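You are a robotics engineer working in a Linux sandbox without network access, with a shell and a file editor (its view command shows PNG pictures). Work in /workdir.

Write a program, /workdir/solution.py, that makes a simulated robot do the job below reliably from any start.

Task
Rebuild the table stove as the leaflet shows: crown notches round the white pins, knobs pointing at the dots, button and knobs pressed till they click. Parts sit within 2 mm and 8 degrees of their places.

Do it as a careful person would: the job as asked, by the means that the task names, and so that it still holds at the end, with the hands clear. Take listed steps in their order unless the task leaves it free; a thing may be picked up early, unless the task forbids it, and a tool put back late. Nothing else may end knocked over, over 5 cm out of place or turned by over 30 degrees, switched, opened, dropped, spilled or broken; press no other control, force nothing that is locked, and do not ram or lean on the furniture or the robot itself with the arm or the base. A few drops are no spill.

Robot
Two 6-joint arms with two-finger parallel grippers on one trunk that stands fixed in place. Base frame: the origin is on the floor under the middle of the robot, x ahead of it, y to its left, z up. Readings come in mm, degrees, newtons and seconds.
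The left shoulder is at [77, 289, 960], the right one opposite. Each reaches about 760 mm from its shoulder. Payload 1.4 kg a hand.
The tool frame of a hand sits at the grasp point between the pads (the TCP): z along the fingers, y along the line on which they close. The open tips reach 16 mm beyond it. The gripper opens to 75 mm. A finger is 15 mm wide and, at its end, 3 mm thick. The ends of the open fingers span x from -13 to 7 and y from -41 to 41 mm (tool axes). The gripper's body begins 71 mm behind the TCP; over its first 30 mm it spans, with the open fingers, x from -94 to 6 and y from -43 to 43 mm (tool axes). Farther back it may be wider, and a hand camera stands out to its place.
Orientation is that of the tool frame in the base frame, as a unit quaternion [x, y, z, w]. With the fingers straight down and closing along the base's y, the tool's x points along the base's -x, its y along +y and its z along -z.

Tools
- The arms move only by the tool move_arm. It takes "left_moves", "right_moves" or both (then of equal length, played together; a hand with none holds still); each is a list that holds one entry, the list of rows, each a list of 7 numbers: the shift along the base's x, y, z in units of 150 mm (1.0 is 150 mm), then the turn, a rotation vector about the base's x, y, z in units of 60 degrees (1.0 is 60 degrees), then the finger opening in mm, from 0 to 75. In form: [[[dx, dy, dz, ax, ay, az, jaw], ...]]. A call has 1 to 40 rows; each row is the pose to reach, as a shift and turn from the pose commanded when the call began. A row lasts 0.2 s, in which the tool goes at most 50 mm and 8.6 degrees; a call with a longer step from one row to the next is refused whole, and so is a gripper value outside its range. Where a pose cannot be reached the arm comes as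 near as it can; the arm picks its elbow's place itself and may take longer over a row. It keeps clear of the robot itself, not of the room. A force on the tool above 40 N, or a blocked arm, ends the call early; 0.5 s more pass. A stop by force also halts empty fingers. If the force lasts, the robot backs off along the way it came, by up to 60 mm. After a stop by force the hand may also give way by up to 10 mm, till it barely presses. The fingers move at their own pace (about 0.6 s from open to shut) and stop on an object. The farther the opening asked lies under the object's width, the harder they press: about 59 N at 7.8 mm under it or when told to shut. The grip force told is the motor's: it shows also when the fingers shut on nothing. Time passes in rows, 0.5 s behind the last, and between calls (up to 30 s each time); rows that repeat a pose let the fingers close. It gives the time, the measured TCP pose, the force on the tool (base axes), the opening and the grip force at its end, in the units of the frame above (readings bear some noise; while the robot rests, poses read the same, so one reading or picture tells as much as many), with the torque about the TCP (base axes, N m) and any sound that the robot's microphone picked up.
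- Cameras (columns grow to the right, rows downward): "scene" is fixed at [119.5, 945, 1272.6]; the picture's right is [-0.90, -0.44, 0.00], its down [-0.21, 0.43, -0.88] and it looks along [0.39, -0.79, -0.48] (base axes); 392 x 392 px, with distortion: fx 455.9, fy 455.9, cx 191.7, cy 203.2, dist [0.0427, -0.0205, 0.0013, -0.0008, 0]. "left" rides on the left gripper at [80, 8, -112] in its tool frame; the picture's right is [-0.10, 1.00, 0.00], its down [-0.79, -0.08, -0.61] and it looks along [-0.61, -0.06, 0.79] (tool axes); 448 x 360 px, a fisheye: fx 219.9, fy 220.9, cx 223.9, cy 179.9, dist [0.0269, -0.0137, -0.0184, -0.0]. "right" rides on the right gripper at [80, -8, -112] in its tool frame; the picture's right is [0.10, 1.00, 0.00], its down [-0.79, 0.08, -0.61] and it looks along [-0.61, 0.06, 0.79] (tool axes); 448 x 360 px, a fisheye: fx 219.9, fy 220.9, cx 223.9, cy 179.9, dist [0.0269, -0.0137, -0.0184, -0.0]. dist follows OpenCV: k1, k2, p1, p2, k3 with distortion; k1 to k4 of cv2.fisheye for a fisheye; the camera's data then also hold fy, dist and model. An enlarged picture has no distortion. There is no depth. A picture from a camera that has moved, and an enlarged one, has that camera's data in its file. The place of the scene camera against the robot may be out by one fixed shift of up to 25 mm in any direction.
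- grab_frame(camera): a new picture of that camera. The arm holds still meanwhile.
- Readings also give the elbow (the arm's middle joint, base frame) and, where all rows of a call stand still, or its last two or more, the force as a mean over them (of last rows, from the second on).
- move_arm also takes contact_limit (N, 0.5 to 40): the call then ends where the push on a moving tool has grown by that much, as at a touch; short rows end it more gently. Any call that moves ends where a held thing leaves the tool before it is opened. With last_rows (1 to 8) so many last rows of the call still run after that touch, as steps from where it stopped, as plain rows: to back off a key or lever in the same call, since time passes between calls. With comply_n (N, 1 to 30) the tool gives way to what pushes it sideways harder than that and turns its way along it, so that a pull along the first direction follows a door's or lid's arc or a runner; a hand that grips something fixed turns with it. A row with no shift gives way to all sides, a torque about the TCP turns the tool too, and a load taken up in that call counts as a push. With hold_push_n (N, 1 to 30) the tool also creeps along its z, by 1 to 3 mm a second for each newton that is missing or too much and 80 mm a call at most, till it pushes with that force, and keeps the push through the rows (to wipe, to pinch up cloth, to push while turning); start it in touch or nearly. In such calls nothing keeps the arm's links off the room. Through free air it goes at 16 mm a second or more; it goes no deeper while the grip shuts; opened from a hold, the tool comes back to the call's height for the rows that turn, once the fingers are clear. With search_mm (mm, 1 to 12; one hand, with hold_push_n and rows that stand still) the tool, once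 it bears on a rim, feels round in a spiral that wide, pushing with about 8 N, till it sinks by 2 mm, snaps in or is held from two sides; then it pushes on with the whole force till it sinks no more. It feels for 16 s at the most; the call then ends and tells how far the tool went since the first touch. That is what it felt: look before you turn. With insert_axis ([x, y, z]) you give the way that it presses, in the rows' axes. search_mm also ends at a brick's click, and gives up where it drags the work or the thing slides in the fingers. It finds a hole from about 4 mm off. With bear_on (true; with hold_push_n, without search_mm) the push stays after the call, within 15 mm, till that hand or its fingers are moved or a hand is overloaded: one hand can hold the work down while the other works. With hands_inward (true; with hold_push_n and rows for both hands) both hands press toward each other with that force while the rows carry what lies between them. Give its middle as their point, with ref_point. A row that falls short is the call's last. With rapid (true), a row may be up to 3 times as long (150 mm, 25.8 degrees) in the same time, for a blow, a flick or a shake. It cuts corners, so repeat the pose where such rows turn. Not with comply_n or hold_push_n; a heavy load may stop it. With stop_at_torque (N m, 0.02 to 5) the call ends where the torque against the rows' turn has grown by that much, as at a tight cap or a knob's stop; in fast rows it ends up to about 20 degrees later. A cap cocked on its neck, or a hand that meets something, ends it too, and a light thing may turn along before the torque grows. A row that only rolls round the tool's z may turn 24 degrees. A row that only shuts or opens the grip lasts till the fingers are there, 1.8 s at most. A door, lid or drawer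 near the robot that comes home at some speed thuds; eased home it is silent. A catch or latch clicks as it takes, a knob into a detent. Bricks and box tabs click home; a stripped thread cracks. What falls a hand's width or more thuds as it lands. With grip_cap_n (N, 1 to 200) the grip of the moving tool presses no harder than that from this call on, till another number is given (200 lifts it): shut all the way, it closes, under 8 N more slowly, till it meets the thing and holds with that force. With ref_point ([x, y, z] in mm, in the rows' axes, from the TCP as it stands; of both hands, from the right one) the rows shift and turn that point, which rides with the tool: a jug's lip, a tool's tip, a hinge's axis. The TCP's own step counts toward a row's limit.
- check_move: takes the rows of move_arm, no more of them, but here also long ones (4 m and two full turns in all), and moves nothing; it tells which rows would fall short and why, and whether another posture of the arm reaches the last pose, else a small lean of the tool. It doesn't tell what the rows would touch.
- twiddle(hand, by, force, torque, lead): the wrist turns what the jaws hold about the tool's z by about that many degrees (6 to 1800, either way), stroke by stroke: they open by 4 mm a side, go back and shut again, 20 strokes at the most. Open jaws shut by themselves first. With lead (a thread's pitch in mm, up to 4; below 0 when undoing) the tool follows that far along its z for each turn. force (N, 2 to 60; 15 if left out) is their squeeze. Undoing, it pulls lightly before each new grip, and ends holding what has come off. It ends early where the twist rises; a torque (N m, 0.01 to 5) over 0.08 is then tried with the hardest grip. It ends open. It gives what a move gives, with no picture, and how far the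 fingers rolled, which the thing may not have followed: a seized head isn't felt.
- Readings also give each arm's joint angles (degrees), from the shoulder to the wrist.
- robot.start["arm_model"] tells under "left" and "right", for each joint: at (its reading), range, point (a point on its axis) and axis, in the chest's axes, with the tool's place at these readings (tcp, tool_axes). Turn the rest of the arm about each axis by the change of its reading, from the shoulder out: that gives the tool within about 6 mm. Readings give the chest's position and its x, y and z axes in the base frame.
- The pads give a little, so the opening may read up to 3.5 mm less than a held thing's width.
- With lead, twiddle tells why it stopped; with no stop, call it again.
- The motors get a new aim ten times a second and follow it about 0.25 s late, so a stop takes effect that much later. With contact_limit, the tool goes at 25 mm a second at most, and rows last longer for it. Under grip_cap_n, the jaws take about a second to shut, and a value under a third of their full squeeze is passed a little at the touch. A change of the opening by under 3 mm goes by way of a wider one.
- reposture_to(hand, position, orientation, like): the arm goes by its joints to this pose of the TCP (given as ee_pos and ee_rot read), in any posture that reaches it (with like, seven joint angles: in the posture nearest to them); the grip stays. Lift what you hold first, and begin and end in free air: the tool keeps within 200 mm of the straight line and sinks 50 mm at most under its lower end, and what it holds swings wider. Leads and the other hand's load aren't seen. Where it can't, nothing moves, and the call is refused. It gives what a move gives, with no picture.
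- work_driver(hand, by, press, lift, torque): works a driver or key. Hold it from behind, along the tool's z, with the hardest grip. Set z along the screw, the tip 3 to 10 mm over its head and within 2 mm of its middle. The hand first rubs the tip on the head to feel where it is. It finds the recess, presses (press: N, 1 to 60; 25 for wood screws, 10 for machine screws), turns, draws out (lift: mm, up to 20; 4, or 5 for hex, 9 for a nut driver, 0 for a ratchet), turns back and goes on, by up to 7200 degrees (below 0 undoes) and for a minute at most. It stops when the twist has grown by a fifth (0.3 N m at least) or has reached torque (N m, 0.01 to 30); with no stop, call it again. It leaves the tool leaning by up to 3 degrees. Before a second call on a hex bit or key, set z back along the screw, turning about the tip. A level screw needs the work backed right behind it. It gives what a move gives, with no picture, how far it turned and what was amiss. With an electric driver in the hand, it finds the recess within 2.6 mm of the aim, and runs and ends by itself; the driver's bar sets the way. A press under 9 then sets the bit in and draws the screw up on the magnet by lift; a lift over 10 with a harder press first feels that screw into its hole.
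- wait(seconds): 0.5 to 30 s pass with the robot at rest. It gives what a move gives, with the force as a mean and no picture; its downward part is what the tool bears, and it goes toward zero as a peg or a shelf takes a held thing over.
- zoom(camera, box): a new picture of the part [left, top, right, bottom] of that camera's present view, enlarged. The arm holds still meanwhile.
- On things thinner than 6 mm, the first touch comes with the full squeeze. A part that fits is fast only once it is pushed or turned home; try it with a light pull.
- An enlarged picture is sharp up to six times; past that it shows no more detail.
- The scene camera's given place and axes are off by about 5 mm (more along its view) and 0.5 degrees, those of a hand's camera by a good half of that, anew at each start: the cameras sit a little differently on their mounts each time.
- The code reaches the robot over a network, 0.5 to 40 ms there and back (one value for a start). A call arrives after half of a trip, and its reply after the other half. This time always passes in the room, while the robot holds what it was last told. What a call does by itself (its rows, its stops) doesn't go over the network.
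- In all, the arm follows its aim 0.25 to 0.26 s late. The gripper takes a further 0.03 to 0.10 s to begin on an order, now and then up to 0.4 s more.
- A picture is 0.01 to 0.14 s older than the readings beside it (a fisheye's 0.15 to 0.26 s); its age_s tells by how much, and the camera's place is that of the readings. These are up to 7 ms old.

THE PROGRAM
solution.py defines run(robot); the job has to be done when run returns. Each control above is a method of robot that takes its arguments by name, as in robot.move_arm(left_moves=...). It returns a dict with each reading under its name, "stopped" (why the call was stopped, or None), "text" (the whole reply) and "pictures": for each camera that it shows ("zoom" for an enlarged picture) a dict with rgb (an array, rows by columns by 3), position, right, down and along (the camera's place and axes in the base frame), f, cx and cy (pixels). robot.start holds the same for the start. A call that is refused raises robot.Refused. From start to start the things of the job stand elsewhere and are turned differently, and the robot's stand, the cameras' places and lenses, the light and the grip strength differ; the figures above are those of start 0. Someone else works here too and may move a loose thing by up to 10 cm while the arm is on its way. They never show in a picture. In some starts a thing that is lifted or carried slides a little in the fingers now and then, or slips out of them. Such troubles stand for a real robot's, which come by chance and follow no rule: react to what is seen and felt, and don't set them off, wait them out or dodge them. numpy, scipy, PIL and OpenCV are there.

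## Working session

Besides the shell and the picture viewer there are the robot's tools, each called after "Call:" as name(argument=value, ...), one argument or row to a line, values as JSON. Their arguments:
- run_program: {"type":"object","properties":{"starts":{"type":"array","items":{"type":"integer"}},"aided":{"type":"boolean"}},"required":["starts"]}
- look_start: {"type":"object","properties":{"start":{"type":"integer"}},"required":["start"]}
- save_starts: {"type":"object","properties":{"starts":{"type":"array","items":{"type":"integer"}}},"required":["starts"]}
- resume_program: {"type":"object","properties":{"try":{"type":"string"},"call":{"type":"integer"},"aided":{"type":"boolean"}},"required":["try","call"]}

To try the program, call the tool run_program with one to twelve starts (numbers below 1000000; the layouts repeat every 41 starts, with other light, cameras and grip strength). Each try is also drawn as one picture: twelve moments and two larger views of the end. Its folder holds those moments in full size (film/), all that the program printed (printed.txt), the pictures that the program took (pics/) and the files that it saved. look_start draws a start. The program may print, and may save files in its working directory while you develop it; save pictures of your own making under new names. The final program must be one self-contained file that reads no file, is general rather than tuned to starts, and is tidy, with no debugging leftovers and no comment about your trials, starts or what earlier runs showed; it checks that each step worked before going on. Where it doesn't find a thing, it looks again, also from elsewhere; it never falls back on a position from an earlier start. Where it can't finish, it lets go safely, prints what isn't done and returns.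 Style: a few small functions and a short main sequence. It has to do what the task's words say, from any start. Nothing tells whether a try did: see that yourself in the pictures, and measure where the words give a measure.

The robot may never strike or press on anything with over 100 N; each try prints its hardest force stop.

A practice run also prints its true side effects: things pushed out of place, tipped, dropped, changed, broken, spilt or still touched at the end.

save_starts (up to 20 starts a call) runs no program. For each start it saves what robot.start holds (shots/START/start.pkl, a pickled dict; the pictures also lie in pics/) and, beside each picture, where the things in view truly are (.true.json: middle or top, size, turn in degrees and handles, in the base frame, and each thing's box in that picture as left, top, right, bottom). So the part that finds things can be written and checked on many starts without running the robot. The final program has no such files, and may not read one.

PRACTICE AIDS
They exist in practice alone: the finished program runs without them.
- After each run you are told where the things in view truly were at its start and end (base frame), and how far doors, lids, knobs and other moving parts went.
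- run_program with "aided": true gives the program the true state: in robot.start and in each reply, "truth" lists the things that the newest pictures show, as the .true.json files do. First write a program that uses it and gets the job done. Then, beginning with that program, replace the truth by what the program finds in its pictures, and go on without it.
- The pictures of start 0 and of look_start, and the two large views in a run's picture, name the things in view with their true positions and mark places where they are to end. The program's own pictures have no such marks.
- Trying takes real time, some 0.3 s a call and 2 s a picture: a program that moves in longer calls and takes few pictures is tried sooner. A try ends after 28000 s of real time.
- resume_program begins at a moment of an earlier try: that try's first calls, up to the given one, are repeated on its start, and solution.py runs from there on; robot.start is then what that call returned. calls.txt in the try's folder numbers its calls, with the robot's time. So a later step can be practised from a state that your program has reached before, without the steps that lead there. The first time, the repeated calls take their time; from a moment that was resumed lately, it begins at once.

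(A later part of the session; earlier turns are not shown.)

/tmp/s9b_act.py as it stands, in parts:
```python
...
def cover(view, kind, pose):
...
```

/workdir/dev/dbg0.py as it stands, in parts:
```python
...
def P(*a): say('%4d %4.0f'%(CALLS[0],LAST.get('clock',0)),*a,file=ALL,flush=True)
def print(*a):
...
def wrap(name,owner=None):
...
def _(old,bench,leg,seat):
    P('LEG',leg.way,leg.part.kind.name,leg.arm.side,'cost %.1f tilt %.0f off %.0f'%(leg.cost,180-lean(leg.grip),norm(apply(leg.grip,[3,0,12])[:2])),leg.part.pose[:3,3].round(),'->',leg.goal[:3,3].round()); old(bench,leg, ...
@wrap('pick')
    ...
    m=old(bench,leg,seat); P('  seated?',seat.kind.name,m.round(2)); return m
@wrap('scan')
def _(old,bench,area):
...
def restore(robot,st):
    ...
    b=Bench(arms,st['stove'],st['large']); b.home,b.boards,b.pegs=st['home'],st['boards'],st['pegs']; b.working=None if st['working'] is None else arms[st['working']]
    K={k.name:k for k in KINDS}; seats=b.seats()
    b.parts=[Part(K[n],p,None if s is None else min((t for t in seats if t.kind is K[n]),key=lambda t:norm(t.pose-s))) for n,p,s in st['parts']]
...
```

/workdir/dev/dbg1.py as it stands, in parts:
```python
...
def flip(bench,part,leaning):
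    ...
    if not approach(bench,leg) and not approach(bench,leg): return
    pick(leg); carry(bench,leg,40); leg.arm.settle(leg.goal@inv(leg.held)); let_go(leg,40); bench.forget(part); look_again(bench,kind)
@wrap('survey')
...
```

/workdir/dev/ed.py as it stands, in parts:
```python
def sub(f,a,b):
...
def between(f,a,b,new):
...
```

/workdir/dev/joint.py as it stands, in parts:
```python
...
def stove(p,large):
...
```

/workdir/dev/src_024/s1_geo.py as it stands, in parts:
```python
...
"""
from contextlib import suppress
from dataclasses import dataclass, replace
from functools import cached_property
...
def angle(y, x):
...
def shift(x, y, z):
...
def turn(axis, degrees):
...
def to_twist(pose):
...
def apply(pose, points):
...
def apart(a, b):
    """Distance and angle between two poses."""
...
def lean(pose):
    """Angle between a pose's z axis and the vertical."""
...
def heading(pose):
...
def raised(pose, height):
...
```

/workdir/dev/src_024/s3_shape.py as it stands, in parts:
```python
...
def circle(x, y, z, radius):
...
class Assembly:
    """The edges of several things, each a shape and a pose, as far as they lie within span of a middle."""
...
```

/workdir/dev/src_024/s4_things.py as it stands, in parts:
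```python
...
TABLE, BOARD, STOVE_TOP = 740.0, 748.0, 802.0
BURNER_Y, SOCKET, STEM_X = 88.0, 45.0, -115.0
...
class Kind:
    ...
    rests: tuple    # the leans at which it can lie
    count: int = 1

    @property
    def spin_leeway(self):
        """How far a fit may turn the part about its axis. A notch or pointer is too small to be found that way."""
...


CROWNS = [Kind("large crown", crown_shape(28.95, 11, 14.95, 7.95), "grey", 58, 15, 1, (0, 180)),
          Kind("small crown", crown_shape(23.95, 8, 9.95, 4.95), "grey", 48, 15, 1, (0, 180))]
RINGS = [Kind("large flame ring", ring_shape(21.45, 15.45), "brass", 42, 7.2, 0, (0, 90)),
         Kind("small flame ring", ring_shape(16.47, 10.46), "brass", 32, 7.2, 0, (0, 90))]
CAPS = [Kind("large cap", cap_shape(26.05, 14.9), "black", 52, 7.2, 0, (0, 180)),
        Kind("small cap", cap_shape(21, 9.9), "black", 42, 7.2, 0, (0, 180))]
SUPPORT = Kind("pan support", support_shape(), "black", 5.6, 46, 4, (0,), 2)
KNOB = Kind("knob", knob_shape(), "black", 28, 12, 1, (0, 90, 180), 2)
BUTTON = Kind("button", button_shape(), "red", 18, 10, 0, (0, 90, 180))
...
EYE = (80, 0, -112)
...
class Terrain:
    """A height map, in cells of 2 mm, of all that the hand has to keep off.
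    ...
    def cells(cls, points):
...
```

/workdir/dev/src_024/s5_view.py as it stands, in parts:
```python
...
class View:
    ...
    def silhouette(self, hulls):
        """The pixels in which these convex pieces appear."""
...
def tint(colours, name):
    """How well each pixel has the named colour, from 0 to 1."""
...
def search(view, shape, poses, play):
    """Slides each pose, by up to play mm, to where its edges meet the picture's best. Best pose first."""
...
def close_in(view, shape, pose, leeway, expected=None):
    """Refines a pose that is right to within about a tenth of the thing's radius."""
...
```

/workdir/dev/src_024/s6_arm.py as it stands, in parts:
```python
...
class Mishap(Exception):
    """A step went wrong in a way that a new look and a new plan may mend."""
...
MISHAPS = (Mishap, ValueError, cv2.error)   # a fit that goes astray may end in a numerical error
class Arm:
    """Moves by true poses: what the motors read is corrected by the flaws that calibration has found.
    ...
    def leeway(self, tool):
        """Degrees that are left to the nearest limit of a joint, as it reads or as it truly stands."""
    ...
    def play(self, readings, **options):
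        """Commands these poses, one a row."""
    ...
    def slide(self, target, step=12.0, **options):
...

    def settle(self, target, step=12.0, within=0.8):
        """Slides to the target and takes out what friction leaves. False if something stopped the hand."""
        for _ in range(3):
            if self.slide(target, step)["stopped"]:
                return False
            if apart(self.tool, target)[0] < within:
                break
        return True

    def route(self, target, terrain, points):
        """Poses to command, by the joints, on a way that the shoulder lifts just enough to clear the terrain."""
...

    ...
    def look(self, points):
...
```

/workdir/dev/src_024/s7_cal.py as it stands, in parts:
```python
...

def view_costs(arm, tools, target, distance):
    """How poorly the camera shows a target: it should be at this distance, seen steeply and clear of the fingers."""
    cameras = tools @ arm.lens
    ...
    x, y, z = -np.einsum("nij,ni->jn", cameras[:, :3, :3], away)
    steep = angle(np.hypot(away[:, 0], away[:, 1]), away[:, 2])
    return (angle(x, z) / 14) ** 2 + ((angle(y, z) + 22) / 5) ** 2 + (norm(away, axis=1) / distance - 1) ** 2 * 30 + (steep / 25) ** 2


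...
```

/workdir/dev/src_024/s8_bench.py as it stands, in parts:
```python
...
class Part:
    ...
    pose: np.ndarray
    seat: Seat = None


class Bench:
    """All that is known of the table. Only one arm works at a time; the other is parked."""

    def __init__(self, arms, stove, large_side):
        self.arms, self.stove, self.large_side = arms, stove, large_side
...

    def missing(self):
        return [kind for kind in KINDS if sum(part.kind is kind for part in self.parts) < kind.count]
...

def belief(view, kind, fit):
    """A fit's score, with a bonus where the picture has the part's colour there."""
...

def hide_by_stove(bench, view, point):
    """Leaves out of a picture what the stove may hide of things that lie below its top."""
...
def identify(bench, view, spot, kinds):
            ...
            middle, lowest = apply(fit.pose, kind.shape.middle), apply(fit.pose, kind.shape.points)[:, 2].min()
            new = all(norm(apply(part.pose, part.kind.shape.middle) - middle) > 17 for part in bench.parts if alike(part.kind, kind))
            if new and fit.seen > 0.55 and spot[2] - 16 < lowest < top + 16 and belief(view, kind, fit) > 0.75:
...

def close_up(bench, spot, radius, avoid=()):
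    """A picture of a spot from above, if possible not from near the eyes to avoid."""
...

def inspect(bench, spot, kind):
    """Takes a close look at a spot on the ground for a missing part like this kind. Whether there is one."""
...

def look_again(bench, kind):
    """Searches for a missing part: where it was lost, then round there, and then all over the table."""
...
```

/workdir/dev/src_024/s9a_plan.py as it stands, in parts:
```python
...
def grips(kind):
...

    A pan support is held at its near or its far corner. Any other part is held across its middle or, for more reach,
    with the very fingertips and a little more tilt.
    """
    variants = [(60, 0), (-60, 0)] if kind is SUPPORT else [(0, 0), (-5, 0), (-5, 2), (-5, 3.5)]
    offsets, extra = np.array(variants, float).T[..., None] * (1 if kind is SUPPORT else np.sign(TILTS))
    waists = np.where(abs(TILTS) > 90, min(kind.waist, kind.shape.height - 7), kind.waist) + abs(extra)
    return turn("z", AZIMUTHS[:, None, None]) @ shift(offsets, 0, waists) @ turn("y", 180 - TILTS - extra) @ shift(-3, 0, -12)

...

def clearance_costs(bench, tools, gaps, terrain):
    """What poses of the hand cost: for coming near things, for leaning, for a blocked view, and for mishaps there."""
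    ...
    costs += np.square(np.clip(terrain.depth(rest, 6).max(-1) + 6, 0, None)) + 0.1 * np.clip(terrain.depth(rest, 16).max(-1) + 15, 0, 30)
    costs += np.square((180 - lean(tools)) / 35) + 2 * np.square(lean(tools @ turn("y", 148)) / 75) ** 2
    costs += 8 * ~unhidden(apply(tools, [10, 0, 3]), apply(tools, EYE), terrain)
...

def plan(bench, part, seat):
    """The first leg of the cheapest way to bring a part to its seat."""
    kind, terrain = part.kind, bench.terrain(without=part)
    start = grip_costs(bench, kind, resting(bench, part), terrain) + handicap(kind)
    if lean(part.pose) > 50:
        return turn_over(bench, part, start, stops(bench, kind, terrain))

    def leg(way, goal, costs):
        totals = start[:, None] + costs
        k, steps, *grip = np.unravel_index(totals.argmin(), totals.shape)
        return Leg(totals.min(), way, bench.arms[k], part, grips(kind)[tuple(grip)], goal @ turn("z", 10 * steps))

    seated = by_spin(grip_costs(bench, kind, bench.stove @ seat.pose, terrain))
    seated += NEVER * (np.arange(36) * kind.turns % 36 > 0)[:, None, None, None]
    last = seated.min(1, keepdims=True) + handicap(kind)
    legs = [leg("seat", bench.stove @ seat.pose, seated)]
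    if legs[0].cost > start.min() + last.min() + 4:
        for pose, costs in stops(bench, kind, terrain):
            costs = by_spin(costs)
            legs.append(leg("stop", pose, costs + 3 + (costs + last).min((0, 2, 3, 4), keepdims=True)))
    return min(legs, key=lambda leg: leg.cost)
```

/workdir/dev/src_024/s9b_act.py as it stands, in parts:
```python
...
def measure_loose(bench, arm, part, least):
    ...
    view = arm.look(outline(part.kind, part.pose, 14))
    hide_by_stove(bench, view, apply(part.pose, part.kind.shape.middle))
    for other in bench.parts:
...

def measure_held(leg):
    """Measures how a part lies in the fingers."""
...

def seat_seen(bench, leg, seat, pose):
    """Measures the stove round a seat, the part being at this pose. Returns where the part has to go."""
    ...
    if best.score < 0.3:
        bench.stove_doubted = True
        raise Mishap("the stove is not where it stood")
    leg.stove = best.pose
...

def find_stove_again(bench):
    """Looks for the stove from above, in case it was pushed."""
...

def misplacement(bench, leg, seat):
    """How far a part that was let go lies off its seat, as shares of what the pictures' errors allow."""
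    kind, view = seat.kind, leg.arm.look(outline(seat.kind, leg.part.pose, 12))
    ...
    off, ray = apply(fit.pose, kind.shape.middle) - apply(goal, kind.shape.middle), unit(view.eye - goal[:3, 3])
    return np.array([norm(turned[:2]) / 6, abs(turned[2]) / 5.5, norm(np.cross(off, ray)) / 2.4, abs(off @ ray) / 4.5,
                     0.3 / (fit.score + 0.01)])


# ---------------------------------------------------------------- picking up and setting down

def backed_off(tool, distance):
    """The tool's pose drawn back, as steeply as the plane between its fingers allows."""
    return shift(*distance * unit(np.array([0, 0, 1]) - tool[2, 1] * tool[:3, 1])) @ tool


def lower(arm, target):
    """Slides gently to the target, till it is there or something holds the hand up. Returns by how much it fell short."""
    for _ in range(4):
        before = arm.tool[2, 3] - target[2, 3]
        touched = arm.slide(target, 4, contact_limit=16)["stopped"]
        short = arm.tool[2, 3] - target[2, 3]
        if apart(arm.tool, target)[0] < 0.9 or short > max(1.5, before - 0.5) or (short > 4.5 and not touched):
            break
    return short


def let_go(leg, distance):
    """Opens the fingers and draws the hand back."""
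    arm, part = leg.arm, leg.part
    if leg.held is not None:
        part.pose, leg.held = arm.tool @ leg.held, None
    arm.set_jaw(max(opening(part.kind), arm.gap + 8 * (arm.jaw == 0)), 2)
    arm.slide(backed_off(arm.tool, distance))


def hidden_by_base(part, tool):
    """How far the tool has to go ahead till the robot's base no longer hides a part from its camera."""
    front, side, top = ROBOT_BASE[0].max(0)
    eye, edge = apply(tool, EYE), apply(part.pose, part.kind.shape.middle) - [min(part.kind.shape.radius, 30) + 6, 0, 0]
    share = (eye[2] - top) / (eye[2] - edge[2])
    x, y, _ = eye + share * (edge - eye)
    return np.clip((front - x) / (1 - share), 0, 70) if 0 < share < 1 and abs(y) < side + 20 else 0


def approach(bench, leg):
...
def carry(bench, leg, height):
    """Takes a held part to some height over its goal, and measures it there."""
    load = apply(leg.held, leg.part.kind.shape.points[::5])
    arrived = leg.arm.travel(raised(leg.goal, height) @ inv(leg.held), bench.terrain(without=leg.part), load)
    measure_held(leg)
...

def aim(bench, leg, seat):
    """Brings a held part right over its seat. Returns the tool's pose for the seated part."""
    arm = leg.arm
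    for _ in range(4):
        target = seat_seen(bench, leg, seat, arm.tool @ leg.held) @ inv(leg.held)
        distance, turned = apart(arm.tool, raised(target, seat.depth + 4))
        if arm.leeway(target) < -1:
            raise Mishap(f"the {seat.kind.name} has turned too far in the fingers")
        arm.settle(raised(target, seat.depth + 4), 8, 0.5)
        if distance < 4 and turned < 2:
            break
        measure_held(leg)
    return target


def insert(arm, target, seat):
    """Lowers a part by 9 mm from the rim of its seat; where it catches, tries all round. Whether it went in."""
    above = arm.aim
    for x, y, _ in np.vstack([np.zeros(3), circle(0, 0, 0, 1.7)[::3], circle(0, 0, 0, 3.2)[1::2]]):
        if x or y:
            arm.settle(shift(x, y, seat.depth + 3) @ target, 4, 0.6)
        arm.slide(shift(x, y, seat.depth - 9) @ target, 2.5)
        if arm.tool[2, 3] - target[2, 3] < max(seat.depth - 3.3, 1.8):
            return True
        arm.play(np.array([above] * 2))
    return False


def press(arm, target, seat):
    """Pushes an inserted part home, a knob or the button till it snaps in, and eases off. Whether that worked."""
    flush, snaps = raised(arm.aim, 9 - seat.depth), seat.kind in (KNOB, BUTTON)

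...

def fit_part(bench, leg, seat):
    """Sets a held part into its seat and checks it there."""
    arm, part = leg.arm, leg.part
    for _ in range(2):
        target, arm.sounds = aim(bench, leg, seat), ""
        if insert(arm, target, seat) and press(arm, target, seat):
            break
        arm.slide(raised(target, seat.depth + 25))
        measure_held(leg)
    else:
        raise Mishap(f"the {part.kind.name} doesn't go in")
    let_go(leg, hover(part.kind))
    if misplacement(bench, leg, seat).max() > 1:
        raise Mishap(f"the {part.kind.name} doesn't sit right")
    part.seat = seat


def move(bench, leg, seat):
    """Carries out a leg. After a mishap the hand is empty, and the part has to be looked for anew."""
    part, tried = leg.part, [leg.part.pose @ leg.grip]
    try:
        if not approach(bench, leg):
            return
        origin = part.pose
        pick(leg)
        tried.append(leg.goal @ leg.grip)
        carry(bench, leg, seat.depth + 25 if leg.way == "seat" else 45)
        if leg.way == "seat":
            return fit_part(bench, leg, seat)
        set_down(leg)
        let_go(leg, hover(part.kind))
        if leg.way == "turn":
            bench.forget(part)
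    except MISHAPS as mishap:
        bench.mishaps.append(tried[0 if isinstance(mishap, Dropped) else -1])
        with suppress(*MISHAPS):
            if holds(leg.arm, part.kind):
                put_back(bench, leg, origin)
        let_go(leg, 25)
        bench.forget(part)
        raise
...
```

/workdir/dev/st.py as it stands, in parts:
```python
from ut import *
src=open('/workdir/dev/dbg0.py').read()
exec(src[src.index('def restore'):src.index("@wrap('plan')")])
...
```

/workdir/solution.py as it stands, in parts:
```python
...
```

View /workdir/v/m.png

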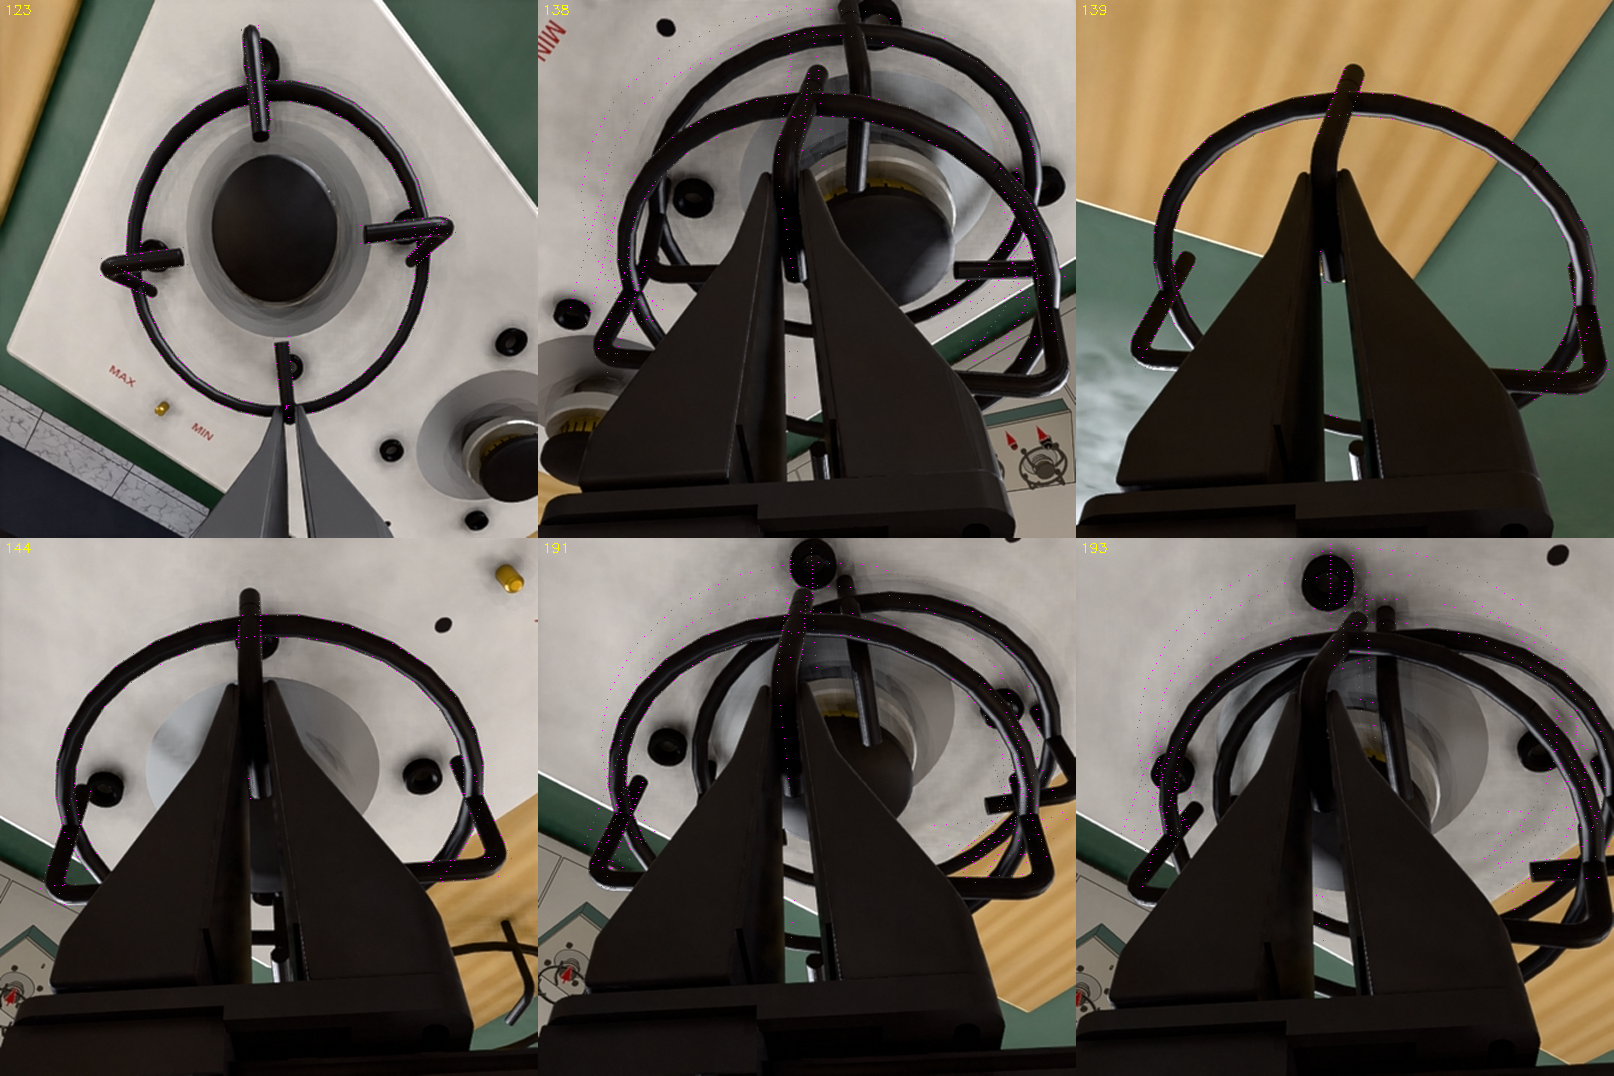

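```bash
cd /workdir/dev; python - <<'E'
from ed import *
sub('src/s1_geo.py','from contextlib import suppress\n','from collections import Counter\nfrom contextlib import suppress\n')
sub('src/s4_things.py','''    count: int = 1

''','''    count: int = 1
    pinch: tuple = (3, 0, 12)   # the point of the tool that goes to the waist

''')
sub('src/s4_things.py','"black", 5.6, 46, 4, (0,), 2)','"black", 5.6, 45, 4, (0,), 2, (0, 0, 0))')
between('src/s6_arm.py','    def settle(','    def route(','''    def settle(self, target, step=12.0, within=0.8):
        """Slides to the target and takes out what friction leaves. Gives way at once if something holds the hand back."""
        for _ in range(3):
            if self.slide(target, step)["stopped"] or apart(self.aim, self.reading)[0] > 11.5:
                self.play(np.array([self.reading] * 2))
                raise Mishap("something is in the hand's way")
            if apart(self.tool, target)[0] < within:
                break

''')
sub('src/s7_cal.py','''def view_costs(arm, tools, target, distance):
    """How poorly the camera shows a target: it should be at this distance, seen steeply and clear of the fingers."""''','''def view_costs(arm, tools, target, distance, aslant=False):
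    """How poorly the camera shows a target: from this distance, steeply or aslant, and clear of the fingers."""''')
sub('src/s7_cal.py','''    steep = angle(np.hypot(away[:, 0], away[:, 1]), away[:, 2])
    return (angle(x, z) / 14) ** 2 + ((angle(y, z) + 22) / 5) ** 2 + (norm(away, axis=1) / distance - 1) ** 2 * 30 + (steep / 25) ** 2''','''    slope = angle(np.hypot(away[:, 0], away[:, 1]), away[:, 2])
    costs = (angle(x, z) / 14) ** 2 + ((angle(y, z) + 22) / 5) ** 2 + (norm(away, axis=1) / distance - 1) ** 2 * 30
    return costs + np.square((slope - 43) / 5 if aslant else slope / 25)''')

between('src/s8_bench.py','class Bench:','    def missing(','''def seats_of(stove, large_side):
    """The seats in the leaflet's order; within a step the farthest comes first."""
    burners = large_side * BURNER_Y, -large_side * BURNER_Y
    steps = [[Seat(kind, shift(0, y, height), depth) for kind, y in zip(kinds, burners)]
             for kinds, height, depth in ((CROWNS, 1.85, 12), (RINGS, 23, 4.5), (CAPS, 28.6, 5.5), ([SUPPORT] * 2, 0.2, 5))]
    steps.append([Seat(kind, shift(STEM_X, y, 1), 10) for kind, y in ((BUTTON, 0), (KNOB, BURNER_Y), (KNOB, -BURNER_Y))])
    return [seat for step in steps for seat in sorted(step, key=lambda seat: -(stove @ seat.pose)[0, 3])]


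class Bench:
    """All that is known of the table. Only one arm works at a time; the other is parked."""

    def __init__(self, arms, stove, large_side):
        self.arms, self.stove, self.large_side = arms, stove, large_side
        self.home, self.seats = apply(stove, STOVE_MIDDLE), seats_of(stove, large_side)
        self.boards, self.pegs, self.parts, self.mishaps = [], [], [], []
        self.working, self.lost, self.doubted = None, [], False
        self.lookouts = {arm: lookouts(arm, self.terrain(), 20000) for arm in arms}

    def fitted(self, seats):
        return [part for seat in seats for part in self.parts if part.seat is seat]

    def empty_seats(self):
        return [seat for seat in self.seats if not self.fitted([seat])]

    def fitted_over(self, seat):
        """The parts of later steps on the same burner."""
        return self.fitted(other for other in self.seats[self.seats.index(seat) + 1:] if norm((other.pose - seat.pose)[:2]) < 1)

    def loose(self, kind):
        return [part for part in self.parts if part.kind is kind and not part.seat]

    def in_the_way(self, seat):
        """The loose parts that lie on the stove at a seat, the highest first."""
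        parts = [part for part in self.parts if not part.seat and part.middle[2] > STOVE_TOP
                 and norm((part.middle - (self.stove @ seat.pose)[:3, 3])[:2]) < part.kind.shape.radius + seat.kind.shape.radius]
        return sorted(parts, key=lambda part: -apply(part.pose, part.kind.shape.points)[:, 2].max())

    def forget(self, part):
        self.parts.remove(part)
        self.lost.append(part)

''')
sub('src/s8_bench.py','''    seat: Seat = None

''','''    seat: Seat = None

    @property
    def middle(self):
        return apply(self.pose, self.kind.shape.middle)

''')
sub('src/s8_bench.py','norm(apply(part.pose, part.kind.shape.middle) - middle) > 17','norm(part.middle - middle) > 17')
between('src/s8_bench.py','def belief(','def hide_by_stove','''def colour_share(view, kind, pose):
    """How much of what the picture shows of a part has the part's colour."""
    colours = view.colours[(view.silhouette(hulls_of(kind, pose)) & view.clear) > 0]
    return tint(colours, kind.colour).sum() / (len(colours) + 1)


def belief(view, kind, fit):
    """A fit's score, with a bonus where the picture has the part's colour there."""
    return fit.score + 0.4 * (0.6 if kind is SUPPORT else min(colour_share(view, kind, fit.pose), 0.7))


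''')
between('src/s8_bench.py','def close_up(','def inspect(','''def go_over(bench, spot, avoid=(), aslant=False):
    """Takes a camera to where it has a good view of a spot, if possible not near the eyes to avoid."""
    options, terrain = [], bench.terrain()
    for arm in bench.arms:
        joints, tools = bench.lookouts[arm]
        eyes = (tools @ arm.lens)[:, :3, 3]
        costs = view_costs(arm, tools, spot, 250, aslant) + abs(joints - arm.joints).max(1) / 30 + 3 * (arm is not bench.working)
        costs += 20 * ~unhidden(spot + [0, 0, 25], eyes, terrain) + sum(8 * np.exp(-(norm(eyes - eye, axis=1) / 100) ** 2) for eye in avoid)
        options.append((costs.min(), arm, tools[costs.argmin()]))
    _, arm, tool = min(options, key=lambda option: option[0])
    bench.use(arm)
    arm.travel(tool, bench.terrain(floor=830))
    return arm


def close_up(bench, spot, radius, avoid=()):
    return go_over(bench, spot, avoid).look(np.vstack([circle(*spot + [0, 0, z], radius) for z in (0, 0.5 * radius)]))


''')
between('src/s8_bench.py','def look_again(',None,'''def look_all_over(bench, kind):
    for area in [table_area(bench)] * 2:
        if kind in bench.missing():
            gather(bench, scan(bench, area), area)


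def look_for_lost(bench):
    """Searches for each lost part where it was last, and then round there."""
    while bench.lost:
        part = bench.lost.pop()
        spot = np.r_[part.middle[:2], bench.ground()[tuple(Terrain.cells(part.middle))]]
        if part.kind in bench.missing():
            inspect(bench, spot, part.kind)
        if part.kind in bench.missing():
            gather(bench, scan(bench, table_area(bench, spot)), table_area(bench, spot))
''')

sub('src/s9a_plan.py','''    A pan support is held at its near or its far corner. Any other part is held across its middle or, for more reach,
    with the very fingertips and a little more tilt.
    """
    variants = [(60, 0), (-60, 0)]''','''    A pan support is held deep between the pads, at its near or its far corner. Any other part is held across its middle
    or, for more reach, with the very fingertips and a little more tilt.
    """
    variants = [(60.5, 0), (-60.5, 0)]''')
sub('src/s9a_plan.py','''    return turn("z", AZIMUTHS[:, None, None]) @ shift(offsets, 0, waists) @ turn("y", 180 - TILTS - extra) @ shift(-3, 0, -12)''','''    return turn("z", AZIMUTHS[:, None, None]) @ shift(offsets, 0, waists) @ turn("y", 180 - TILTS - extra) @ inv(shift(*kind.pinch))''')
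sub('src/s9a_plan.py','''    costs += np.square((180 - lean(tools)) / 35) + 2 * np.square(lean(tools @ turn("y", 148)) / 75) ** 2''','''    costs += np.square((180 - lean(tools)) / 35) + 2 * (obliqueness(tools) / 75) ** 4''')
sub('src/s9a_plan.py','''def clearance_costs(''','''def obliqueness(tools):
    """How far from the vertical the camera looks at the fingertips."""
    return lean(tools @ turn("y", 148))


def clearance_costs(''')
between('src/s9a_plan.py','def plan(',None,'''def plan(bench, part, seat):
    """The first leg of the cheapest way to bring a part to its seat or, if there is none, off the stove."""
    kind, terrain = part.kind, bench.terrain(without=part)
    start = grip_costs(bench, kind, resting(bench, part), terrain) + handicap(kind)
    if lean(part.pose) > 50:
        return turn_over(bench, part, start, stops(bench, kind, terrain))

    def leg(way, goal, costs):
        totals = start[:, None] + costs
        k, steps, *grip = np.unravel_index(totals.argmin(), totals.shape)
        return Leg(totals.min(), way, bench.arms[k], part, grips(kind)[tuple(grip)], goal @ turn("z", 10 * steps))

    if not seat:
        return cheapest(leg("stop", pose, by_spin(costs)) for pose, costs in stops(bench, kind, terrain) if pose[2, 3] < STOVE_TOP)
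    seated = by_spin(grip_costs(bench, kind, bench.stove @ seat.pose, terrain) + 6 * (obliqueness(grips(kind)) / 70) ** 8)
    seated += NEVER * (np.arange(36) * kind.turns % 36 > 0)[:, None, None, None]
    last = seated.min(1, keepdims=True) + handicap(kind)
    legs = [leg("seat", bench.stove @ seat.pose, seated)]
    if legs[0].cost > start.min() + last.min() + 4:
        for pose, costs in stops(bench, kind, terrain):
            costs = by_spin(costs)
            legs.append(leg("stop", pose, costs + 3 + (costs + last).min((0, 2, 3, 4), keepdims=True)))
    return cheapest(legs)


def cheapest(legs):
    return min(legs, key=lambda leg: leg.cost)
''')

f='src/s9b_act.py'
sub(f,'hide_by_stove(bench, view, apply(part.pose, part.kind.shape.middle))','hide_by_stove(bench, view, part.middle)')
sub(f,'apply(tool, EYE), apply(part.pose, part.kind.shape.middle) - [','apply(tool, EYE), part.middle - [')
between(f,'def measure_held(','def seat_seen(','''def swung(leg, degrees):
    """A held part's poses in the tool frame, should it swing between the pads by these angles."""
    pinch = shift(*leg.part.kind.pinch)
    return pinch @ turn("y", degrees) @ inv(pinch) @ leg.held


def measure_held(leg):
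    """Measures how a part lies in the fingers."""
    arm, kind = leg.arm, leg.part.kind
    if not holds(arm, kind):
        raise Dropped
    view = arm.look(outline(kind, arm.tool @ leg.held, 6))
    pose = arm.tool @ leg.held
    fit = track(view, kind, pose, 6, pose[:3, 2])
    if fit.score < 0.5:
        likeliest = best_fit(view, kind, arm.tool @ swung(leg, np.arange(-60, 61, 10)), 10).pose
        fit = max(fit, track(view, kind, likeliest, 3, pose[:3, 2]), key=lambda fit: fit.score)
    if fit.score < 0.3:
        raise Mishap(f"the {kind.name} can't be made out in the fingers")
    leg.held = inv(arm.tool) @ fit.pose


''')
sub(f,'''        bench.stove_doubted = True
''','')
between(f,'def find_stove_again(','def misplacement(','')
sub(f,'''def misplacement(bench, leg, seat):
    """How far a part that was let go lies off its seat, as shares of what the pictures' errors allow."""''','''def misplacement(bench, leg, seat):
    """How far a part that is not held lies off its seat, as a share of what the pictures' errors allow."""''')
sub(f,'''    return np.array([norm(turned[:2]) / 6, abs(turned[2]) / 5.5, norm(np.cross(off, ray)) / 2.4, abs(off @ ray) / 4.5,
                     0.3 / (fit.score + 0.01)])
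''','''    return np.array([norm(turned[:2]) / 6, abs(turned[2]) / 5.5, norm(np.cross(off, ray)) / 2.4, abs(off @ ray) / 4.5,
                     0.3 / (fit.score + 0.01)])


# ---------------------------------------------------------------- looking the stove over

def find_stove_again(bench):
    """Looks for the stove from above, in case it was pushed."""
    shape, eyes = Assembly(bench.built(), np.zeros(3), 300), []
    for _ in range(2):
        view = close_up(bench, bench.stove[:3, 3], 300, eyes)
        poses = search(view, shape, bench.stove @ turn("z", np.arange(-24, 25, 1.5)), 120)[:3]
        fit = max((close_in(view, shape, pose, (0.7, 0.7, 2, 5, 5, 3)) for pose in [bench.stove, *poses]), key=lambda fit: fit.score)
        if fit.score > 0.4:
            if apart(fit.pose, bench.stove)[0] > 5 or apart(fit.pose, bench.stove)[1] > 1.5:
                bench.stove = shift(*fit.pose[:2, 3], STOVE_TOP) @ turn("z", heading(fit.pose))
            break
        eyes.append(view.eye)
    for part in bench.fitted(bench.seats):
        part.pose = bench.stove @ part.seat.pose


def shows_under(arm, ring, cap):
    """Whether the brass of a flame ring shows under its cap."""
    view = arm.look(outline(cap.kind, cap.pose, 12))
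    pose = track(view, cap.kind, cap.pose, 8).pose
    view.cover(hulls_of(cap.kind, pose))
    return colour_share(view, ring.kind, pose @ inv(cap.seat.pose) @ ring.seat.pose) > 0.15


def still_fitted(bench, part):
    """Whether a part is still on its seat, as seen from one of three sides. What is covered up is taken on trust."""
    over, eyes = [other for other in bench.fitted_over(part.seat) if other.kind is not SUPPORT], []
    if bench.in_the_way(part.seat) or (over and part.kind in CROWNS):
        return True
    for _ in range(3):
        arm = go_over(bench, part.middle, eyes, aslant=True)
        leg = Leg(0, arm=arm, part=part, goal=part.pose)
        if shows_under(arm, part, over[0]) if over else misplacement(bench, leg, part.seat).max() < 1.5:
            return True
        eyes.append(apply(arm.tool, EYE))
    return False


def review(bench):
    """Checks the stove and all that is fitted to it. A part that has come off is fitted anew, and so is all above it."""
    find_stove_again(bench)
    look_for_lost(bench)
    for part in bench.fitted(bench.seats[::-1]):
        if not still_fitted(bench, part):
            print(f"The {part.kind.name} has come off its seat.")
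            for other in bench.fitted_over(part.seat):
                other.seat = None
            bench.forget(part)
            look_for_lost(bench)
    bench.doubted = False
''')
sub(f,'''    load = apply(leg.held, leg.part.kind.shape.points[::5])
''','''    load = apply(swung(leg, [-12, 0, 12]), leg.part.kind.shape.points[::7])
''')
between(f,'def aim(','def press(','''def aim(bench, leg, seat):
    """Brings a held part right over its seat; it is set level before it comes near. Returns the tool's pose for the seated part."""
    arm = leg.arm
    for _ in range(5):
        target = seat_seen(bench, leg, seat, arm.tool @ leg.held) @ inv(leg.held)
        distance, turned = apart(arm.tool, raised(target, seat.depth + 4))
        if arm.leeway(target) < -1:
            raise Mishap(f"the {seat.kind.name} has turned too far in the fingers")
        arm.settle(raised(target, seat.depth + (4 if turned < 5 else hover(seat.kind) - 30)), 8, 0.5)
        if distance < 4 and turned < 2:
            break
        measure_held(leg)
    if turned >= 5:
        raise Mishap(f"the {seat.kind.name} keeps turning in the fingers")
    return target


def insert(arm, target, seat):
    """Lowers a part by 9 mm from the rim of its seat; where it catches, tries all round. Returns at which try it went in."""
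    above = arm.aim
    for count, (x, y, _) in enumerate(np.vstack([np.zeros(3), circle(0, 0, 0, 1.7)[::3], circle(0, 0, 0, 3.2)[1::2]]), 1):
        if x or y:
            arm.settle(shift(x, y, seat.depth + 3) @ target, 4, 0.6)
        arm.slide(shift(x, y, seat.depth - 9) @ target, 2.5)
        if arm.tool[2, 3] - target[2, 3] < max(seat.depth - 3.3, 1.8):
            return count
        arm.play(np.array([above] * 2))
    return None


''')
between(f,'def fit_part(',None,'''def fit_part(bench, leg, seat):
    """Sets a held part into its seat and checks it there."""
    arm, part = leg.arm, leg.part
    for _ in range(2):
        target, arm.sounds = aim(bench, leg, seat), ""
        tries = insert(arm, target, seat)
        bench.doubted |= part.kind in CAPS and tries != 1
        if tries and press(arm, target, seat):
            break
        arm.slide(raised(target, seat.depth + 25))
        measure_held(leg)
    else:
        raise Mishap(f"the {part.kind.name} doesn't go in")
    let_go(leg, hover(part.kind))
    if misplacement(bench, leg, seat).max() > 1:
        raise Mishap(f"the {part.kind.name} doesn't sit right")
    part.seat = seat
    bench.doubted |= not bench.empty_seats()


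def move(bench, leg, seat):
    """Carries out a leg. After a mishap the hand is empty, and the part has to be looked for anew."""
    part, tried = leg.part, [leg.part.pose @ leg.grip]
    try:
        if not approach(bench, leg):
            return
        origin = part.pose
        pick(leg)
        tried.append(leg.goal @ leg.grip)
        carry(bench, leg, hover(part.kind) + (seat.depth - 30 if leg.way == "seat" else -10))
        if leg.way == "seat":
            return fit_part(bench, leg, seat)
        set_down(leg)
        let_go(leg, hover(part.kind))
        if leg.way == "turn":
            bench.forget(part)
    except MISHAPS as mishap:
        bench.mishaps.append(tried[0 if isinstance(mishap, Dropped) else -1])
        bench.doubted |= len(tried) > 1 or part.middle[2] > STOVE_TOP
        with suppress(*MISHAPS):
            if holds(leg.arm, part.kind):
                put_back(bench, leg, origin)
        let_go(leg, 25)
        bench.forget(part)
        raise


def advance(bench, seat):
    """Carries out the next leg toward filling a seat; what lies in the way goes first. False if no part is found for it."""
    look_for_lost(bench)
    look_all_over(bench, seat.kind)
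    parts = bench.in_the_way(seat)
    if parts:
        leg = plan(bench, parts[0], seat if len(parts) == 1 and parts[0].kind is seat.kind else None)
    elif bench.loose(seat.kind):
        leg = cheapest(plan(bench, part, seat) for part in bench.loose(seat.kind))
    else:
        return False
    if leg.cost >= NEVER:
        bench.forget(leg.part)
        raise Mishap(f"no grip was found for the {leg.part.kind.name}")
    move(bench, leg, seat)
    return True


def rebuild(bench):
    """Fills the seats in their order, by as many legs and new tries as it takes, and looks the result over."""
    tries = Counter()
    while (bench.empty_seats() or bench.doubted) and max(tries.values(), default=0) < 24:
        seat = next(iter(bench.empty_seats()), None)
        tries[seat] += 1
        try:
            if bench.doubted:
                review(bench)
            elif not advance(bench, seat):
                break
        except MISHAPS as mishap:
            print("Trying again:", mishap)


def run(robot):
    arms = [Arm(robot, "left"), Arm(robot, "right")]
    try:
        bench = Bench(arms, *study_stove(arms))
        survey(bench)
        rebuild(bench)
        bench.use(None)
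        undone = [seat.kind.name for seat in bench.empty_seats()] + ["the last check"] * bench.doubted
        print("Not done: " + ", ".join(undone) if undone else "The stove is rebuilt.")
    except MISHAPS as mishap:
        print("The stove is not rebuilt:", mishap)
''')
sub('dev/dbg0.py','seats=b.seats()','seats=b.seats')
sub('dev/dbg0.py',"norm(apply(leg.grip,[3,0,12])[:2])","norm(apply(leg.grip,leg.part.kind.pinch)[:2])")
sub('dev/dbg0.py',"@wrap('scan')","""@wrap('colour_share')
def _(old,view,kind,pose):
    c=old(view,kind,pose)
    if traceback.extract_stack()[-3].name=='shows_under': P('  brass %.2f'%c,'px',((view.silhouette(hulls_of(kind,pose))&view.clear)>0).sum(),'facing %.2f'%facing(view,kind,pose))
    return c
@wrap('review')
def _(old,bench):
    P('REVIEW'); s=bench.stove; old(bench); P('  reviewed',to_twist(inv(s)@bench.stove).round(1))
@wrap('scan')""")
sub('dev/dbg1.py','look_again(bench,kind)','look_for_lost(bench)')
E
grep -n "seats()" *.py | grep -v "^sol\|empty" | cut -c1-80; cd ..; dev/build.sh dev/dbg0.py; cat dev/t17.py
```

```text
t17.py:26:    for seat in b.seats():
t40.py:5:for seat in b.seats()[:4]:
t49.py:7:    k=part.kind; old=part.pose; part.pose=shift(*old[:2,3],b.ground()[t
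# offline planning on the true layouts
from ut import *
from t13 import kind_of
from t11 import fake_arms
TR=pickle.load(open('truths.pkl','rb'))
def fake_bench(s):
    T=TR[s]; arms=fake_arms(f'start{s}'); st=[t for t in T if t['name']=='table stove'][0]
    for a in arms: a.flaws[0]=1e-6
    S=shift(*st['centre'][:2],STOVE_TOP)@turn('z',st['yaw']+90)@shift(17,0,0); b=Bench(arms,S,1)
    bb=[t for t in T if t['name']=='burner board'] or [dict(centre=[st['centre'][0]-25,st['centre'][1]-326],yaw=-90)]
    sb=[t for t in T if t['name']=='support board'] or [dict(centre=[st['centre'][0]-15,st['centre'][1]+300],yaw=-90)]
    for t,x,y in ((bb[0],145,110),(sb[0],160,85)):
        P=shift(*t['centre'][:2],748)@turn('z',t['yaw']+90); b.boards.append(apply(P,block(-x,x,-y,y,0)))
        if x==145: b.pegs=[apply(P,circle(0,o,7.5,r)) for o,r in ((76,19),(-76,14))]
    G=Terrain(b.boards+b.pegs)
    for t in T:
        if any(w in t['name'] for w in('board','table','leaflet')): continue
        k=kind_of(t['name']); ds=np.arange(0,360,10.); P=shift(*t['centre'])@turn('z',ds)@turn('y',t['tilt'])@turn('z',t['yaw']+90-ds)@shift(*-k.shape.middle)
        pts=apply(P,k.shape.points); d=(G.heights[tuple(np.moveaxis(G.cells(pts),-1,0))]-pts[...,2]); P=P[np.clip(d,0,None).sum(1).argmin()]
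        if t['tilt']>60 and s==27: P=shift(*t['centre'])@turn('z',90)@turn('y',90)@shift(*-k.shape.middle)
        b.parts.append(Part(k,P))
    return b
if __name__=='__main__':
  for s in map(int,sys.argv[1:]):
    b=fake_bench(s); out=[]; t=time.time()
    for seat in b.seats():
        txt=seat.kind.name.split()[-1][:4]+':'
        if not b.loose(seat.kind): continue
        for n in range(5):
            leg=min((plan(b,p,seat) for p in b.loose(seat.kind)),key=lambda l:l.cost)
            if leg.cost>=NEVER: txt+='FAIL'; b.parts.remove(b.loose(seat.kind)[0]); break
            txt+='%s%d/%d'%(leg.arm.side[0].upper(),180-lean(leg.grip),leg.cost)+{'seat':'','stop':'>','turn':'~'}[leg.way]; leg.part.pose=leg.goal
            if leg.way=='seat': leg.part.seat=seat; break
        out.append(txt)
    print(s,' '.join(out),'%.0fs'%(time.time()-t),flush=True)
```

```bash
cd /workdir && ls && ls src dev && wc -l src/* && cat dev/build.sh
```

```text
__pycache__
dev
pics
runs
shots
solution.py
src
start0
v
dev:
build.sh
cal1.py
cal2.py
cal3.py
caps.pkl
dbg0.py
dbg1.py
dbg2.py
dim1.py
dim2.py
dimfit.py
e1.py
e2.py
e3.py
e4.py
e5.py
e6.py
e7.py
e8.py
e9.py
ed.py
explib.py
explib2.py
fit.py
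fr1.py
geo.py
joint.pkl
joint.py
joint2.pkl
kin.py
lay.py
mont.py
o1.txt
o2.txt
obs1.pkl
old_views.py
oldv.pkl
parts.py
parts2.py
parts3.py
parts4.py
parts5.py
poses.pkl
res.py
resume.py
sol.py
src_017
src_018
src_024
st.py
t1.py
t10.py
t11.py
t12.py
t13.py
t14.py
t15.py
t16.py
t17.py
t18.py
t19.py
t2.py
t20.py
t21.py
t22.py
t23.py
t24.py
t25.py
t26.py
t27.py
t28.py
t3.py
t30.py
t31.py
t32.py
t33.py
t34.py
t35.py
t36.py
t37.py
t38.py
t39.py
t4.py
t40.py
t41.py
t42.py
t43.py
t44.py
t45.py
t46.py
t47.py
t48.py
t49.py
t5.py
t50.py
t51.py
t52.py
t53.py
t6.py
t7.py
t8.py
t9.py
truths.pkl
ut.py

src:
s1_geo.py
s2_kin.py
s3_shape.py
s4_things.py
s5_view.py
s6_arm.py
s7_cal.py
s8_bench.py
s9a_plan.py
s9b_act.py
   96 src/s1_geo.py
   50 src/s2_kin.py
  105 src/s3_shape.py
  166 src/s4_things.py
  173 src/s5_view.py
  165 src/s6_arm.py
  148 src/s7_cal.py
  360 src/s8_bench.py
  165 src/s9a_plan.py
  386 src/s9b_act.py
 1814 total
#!/bin/bash
# usage: build.sh [extra files appended]; makes dev/sol.py (library) and solution.py
cd /workdir; cat src/s*.py > dev/sol.py; cat src/s*.py "$@" > solution.py
```

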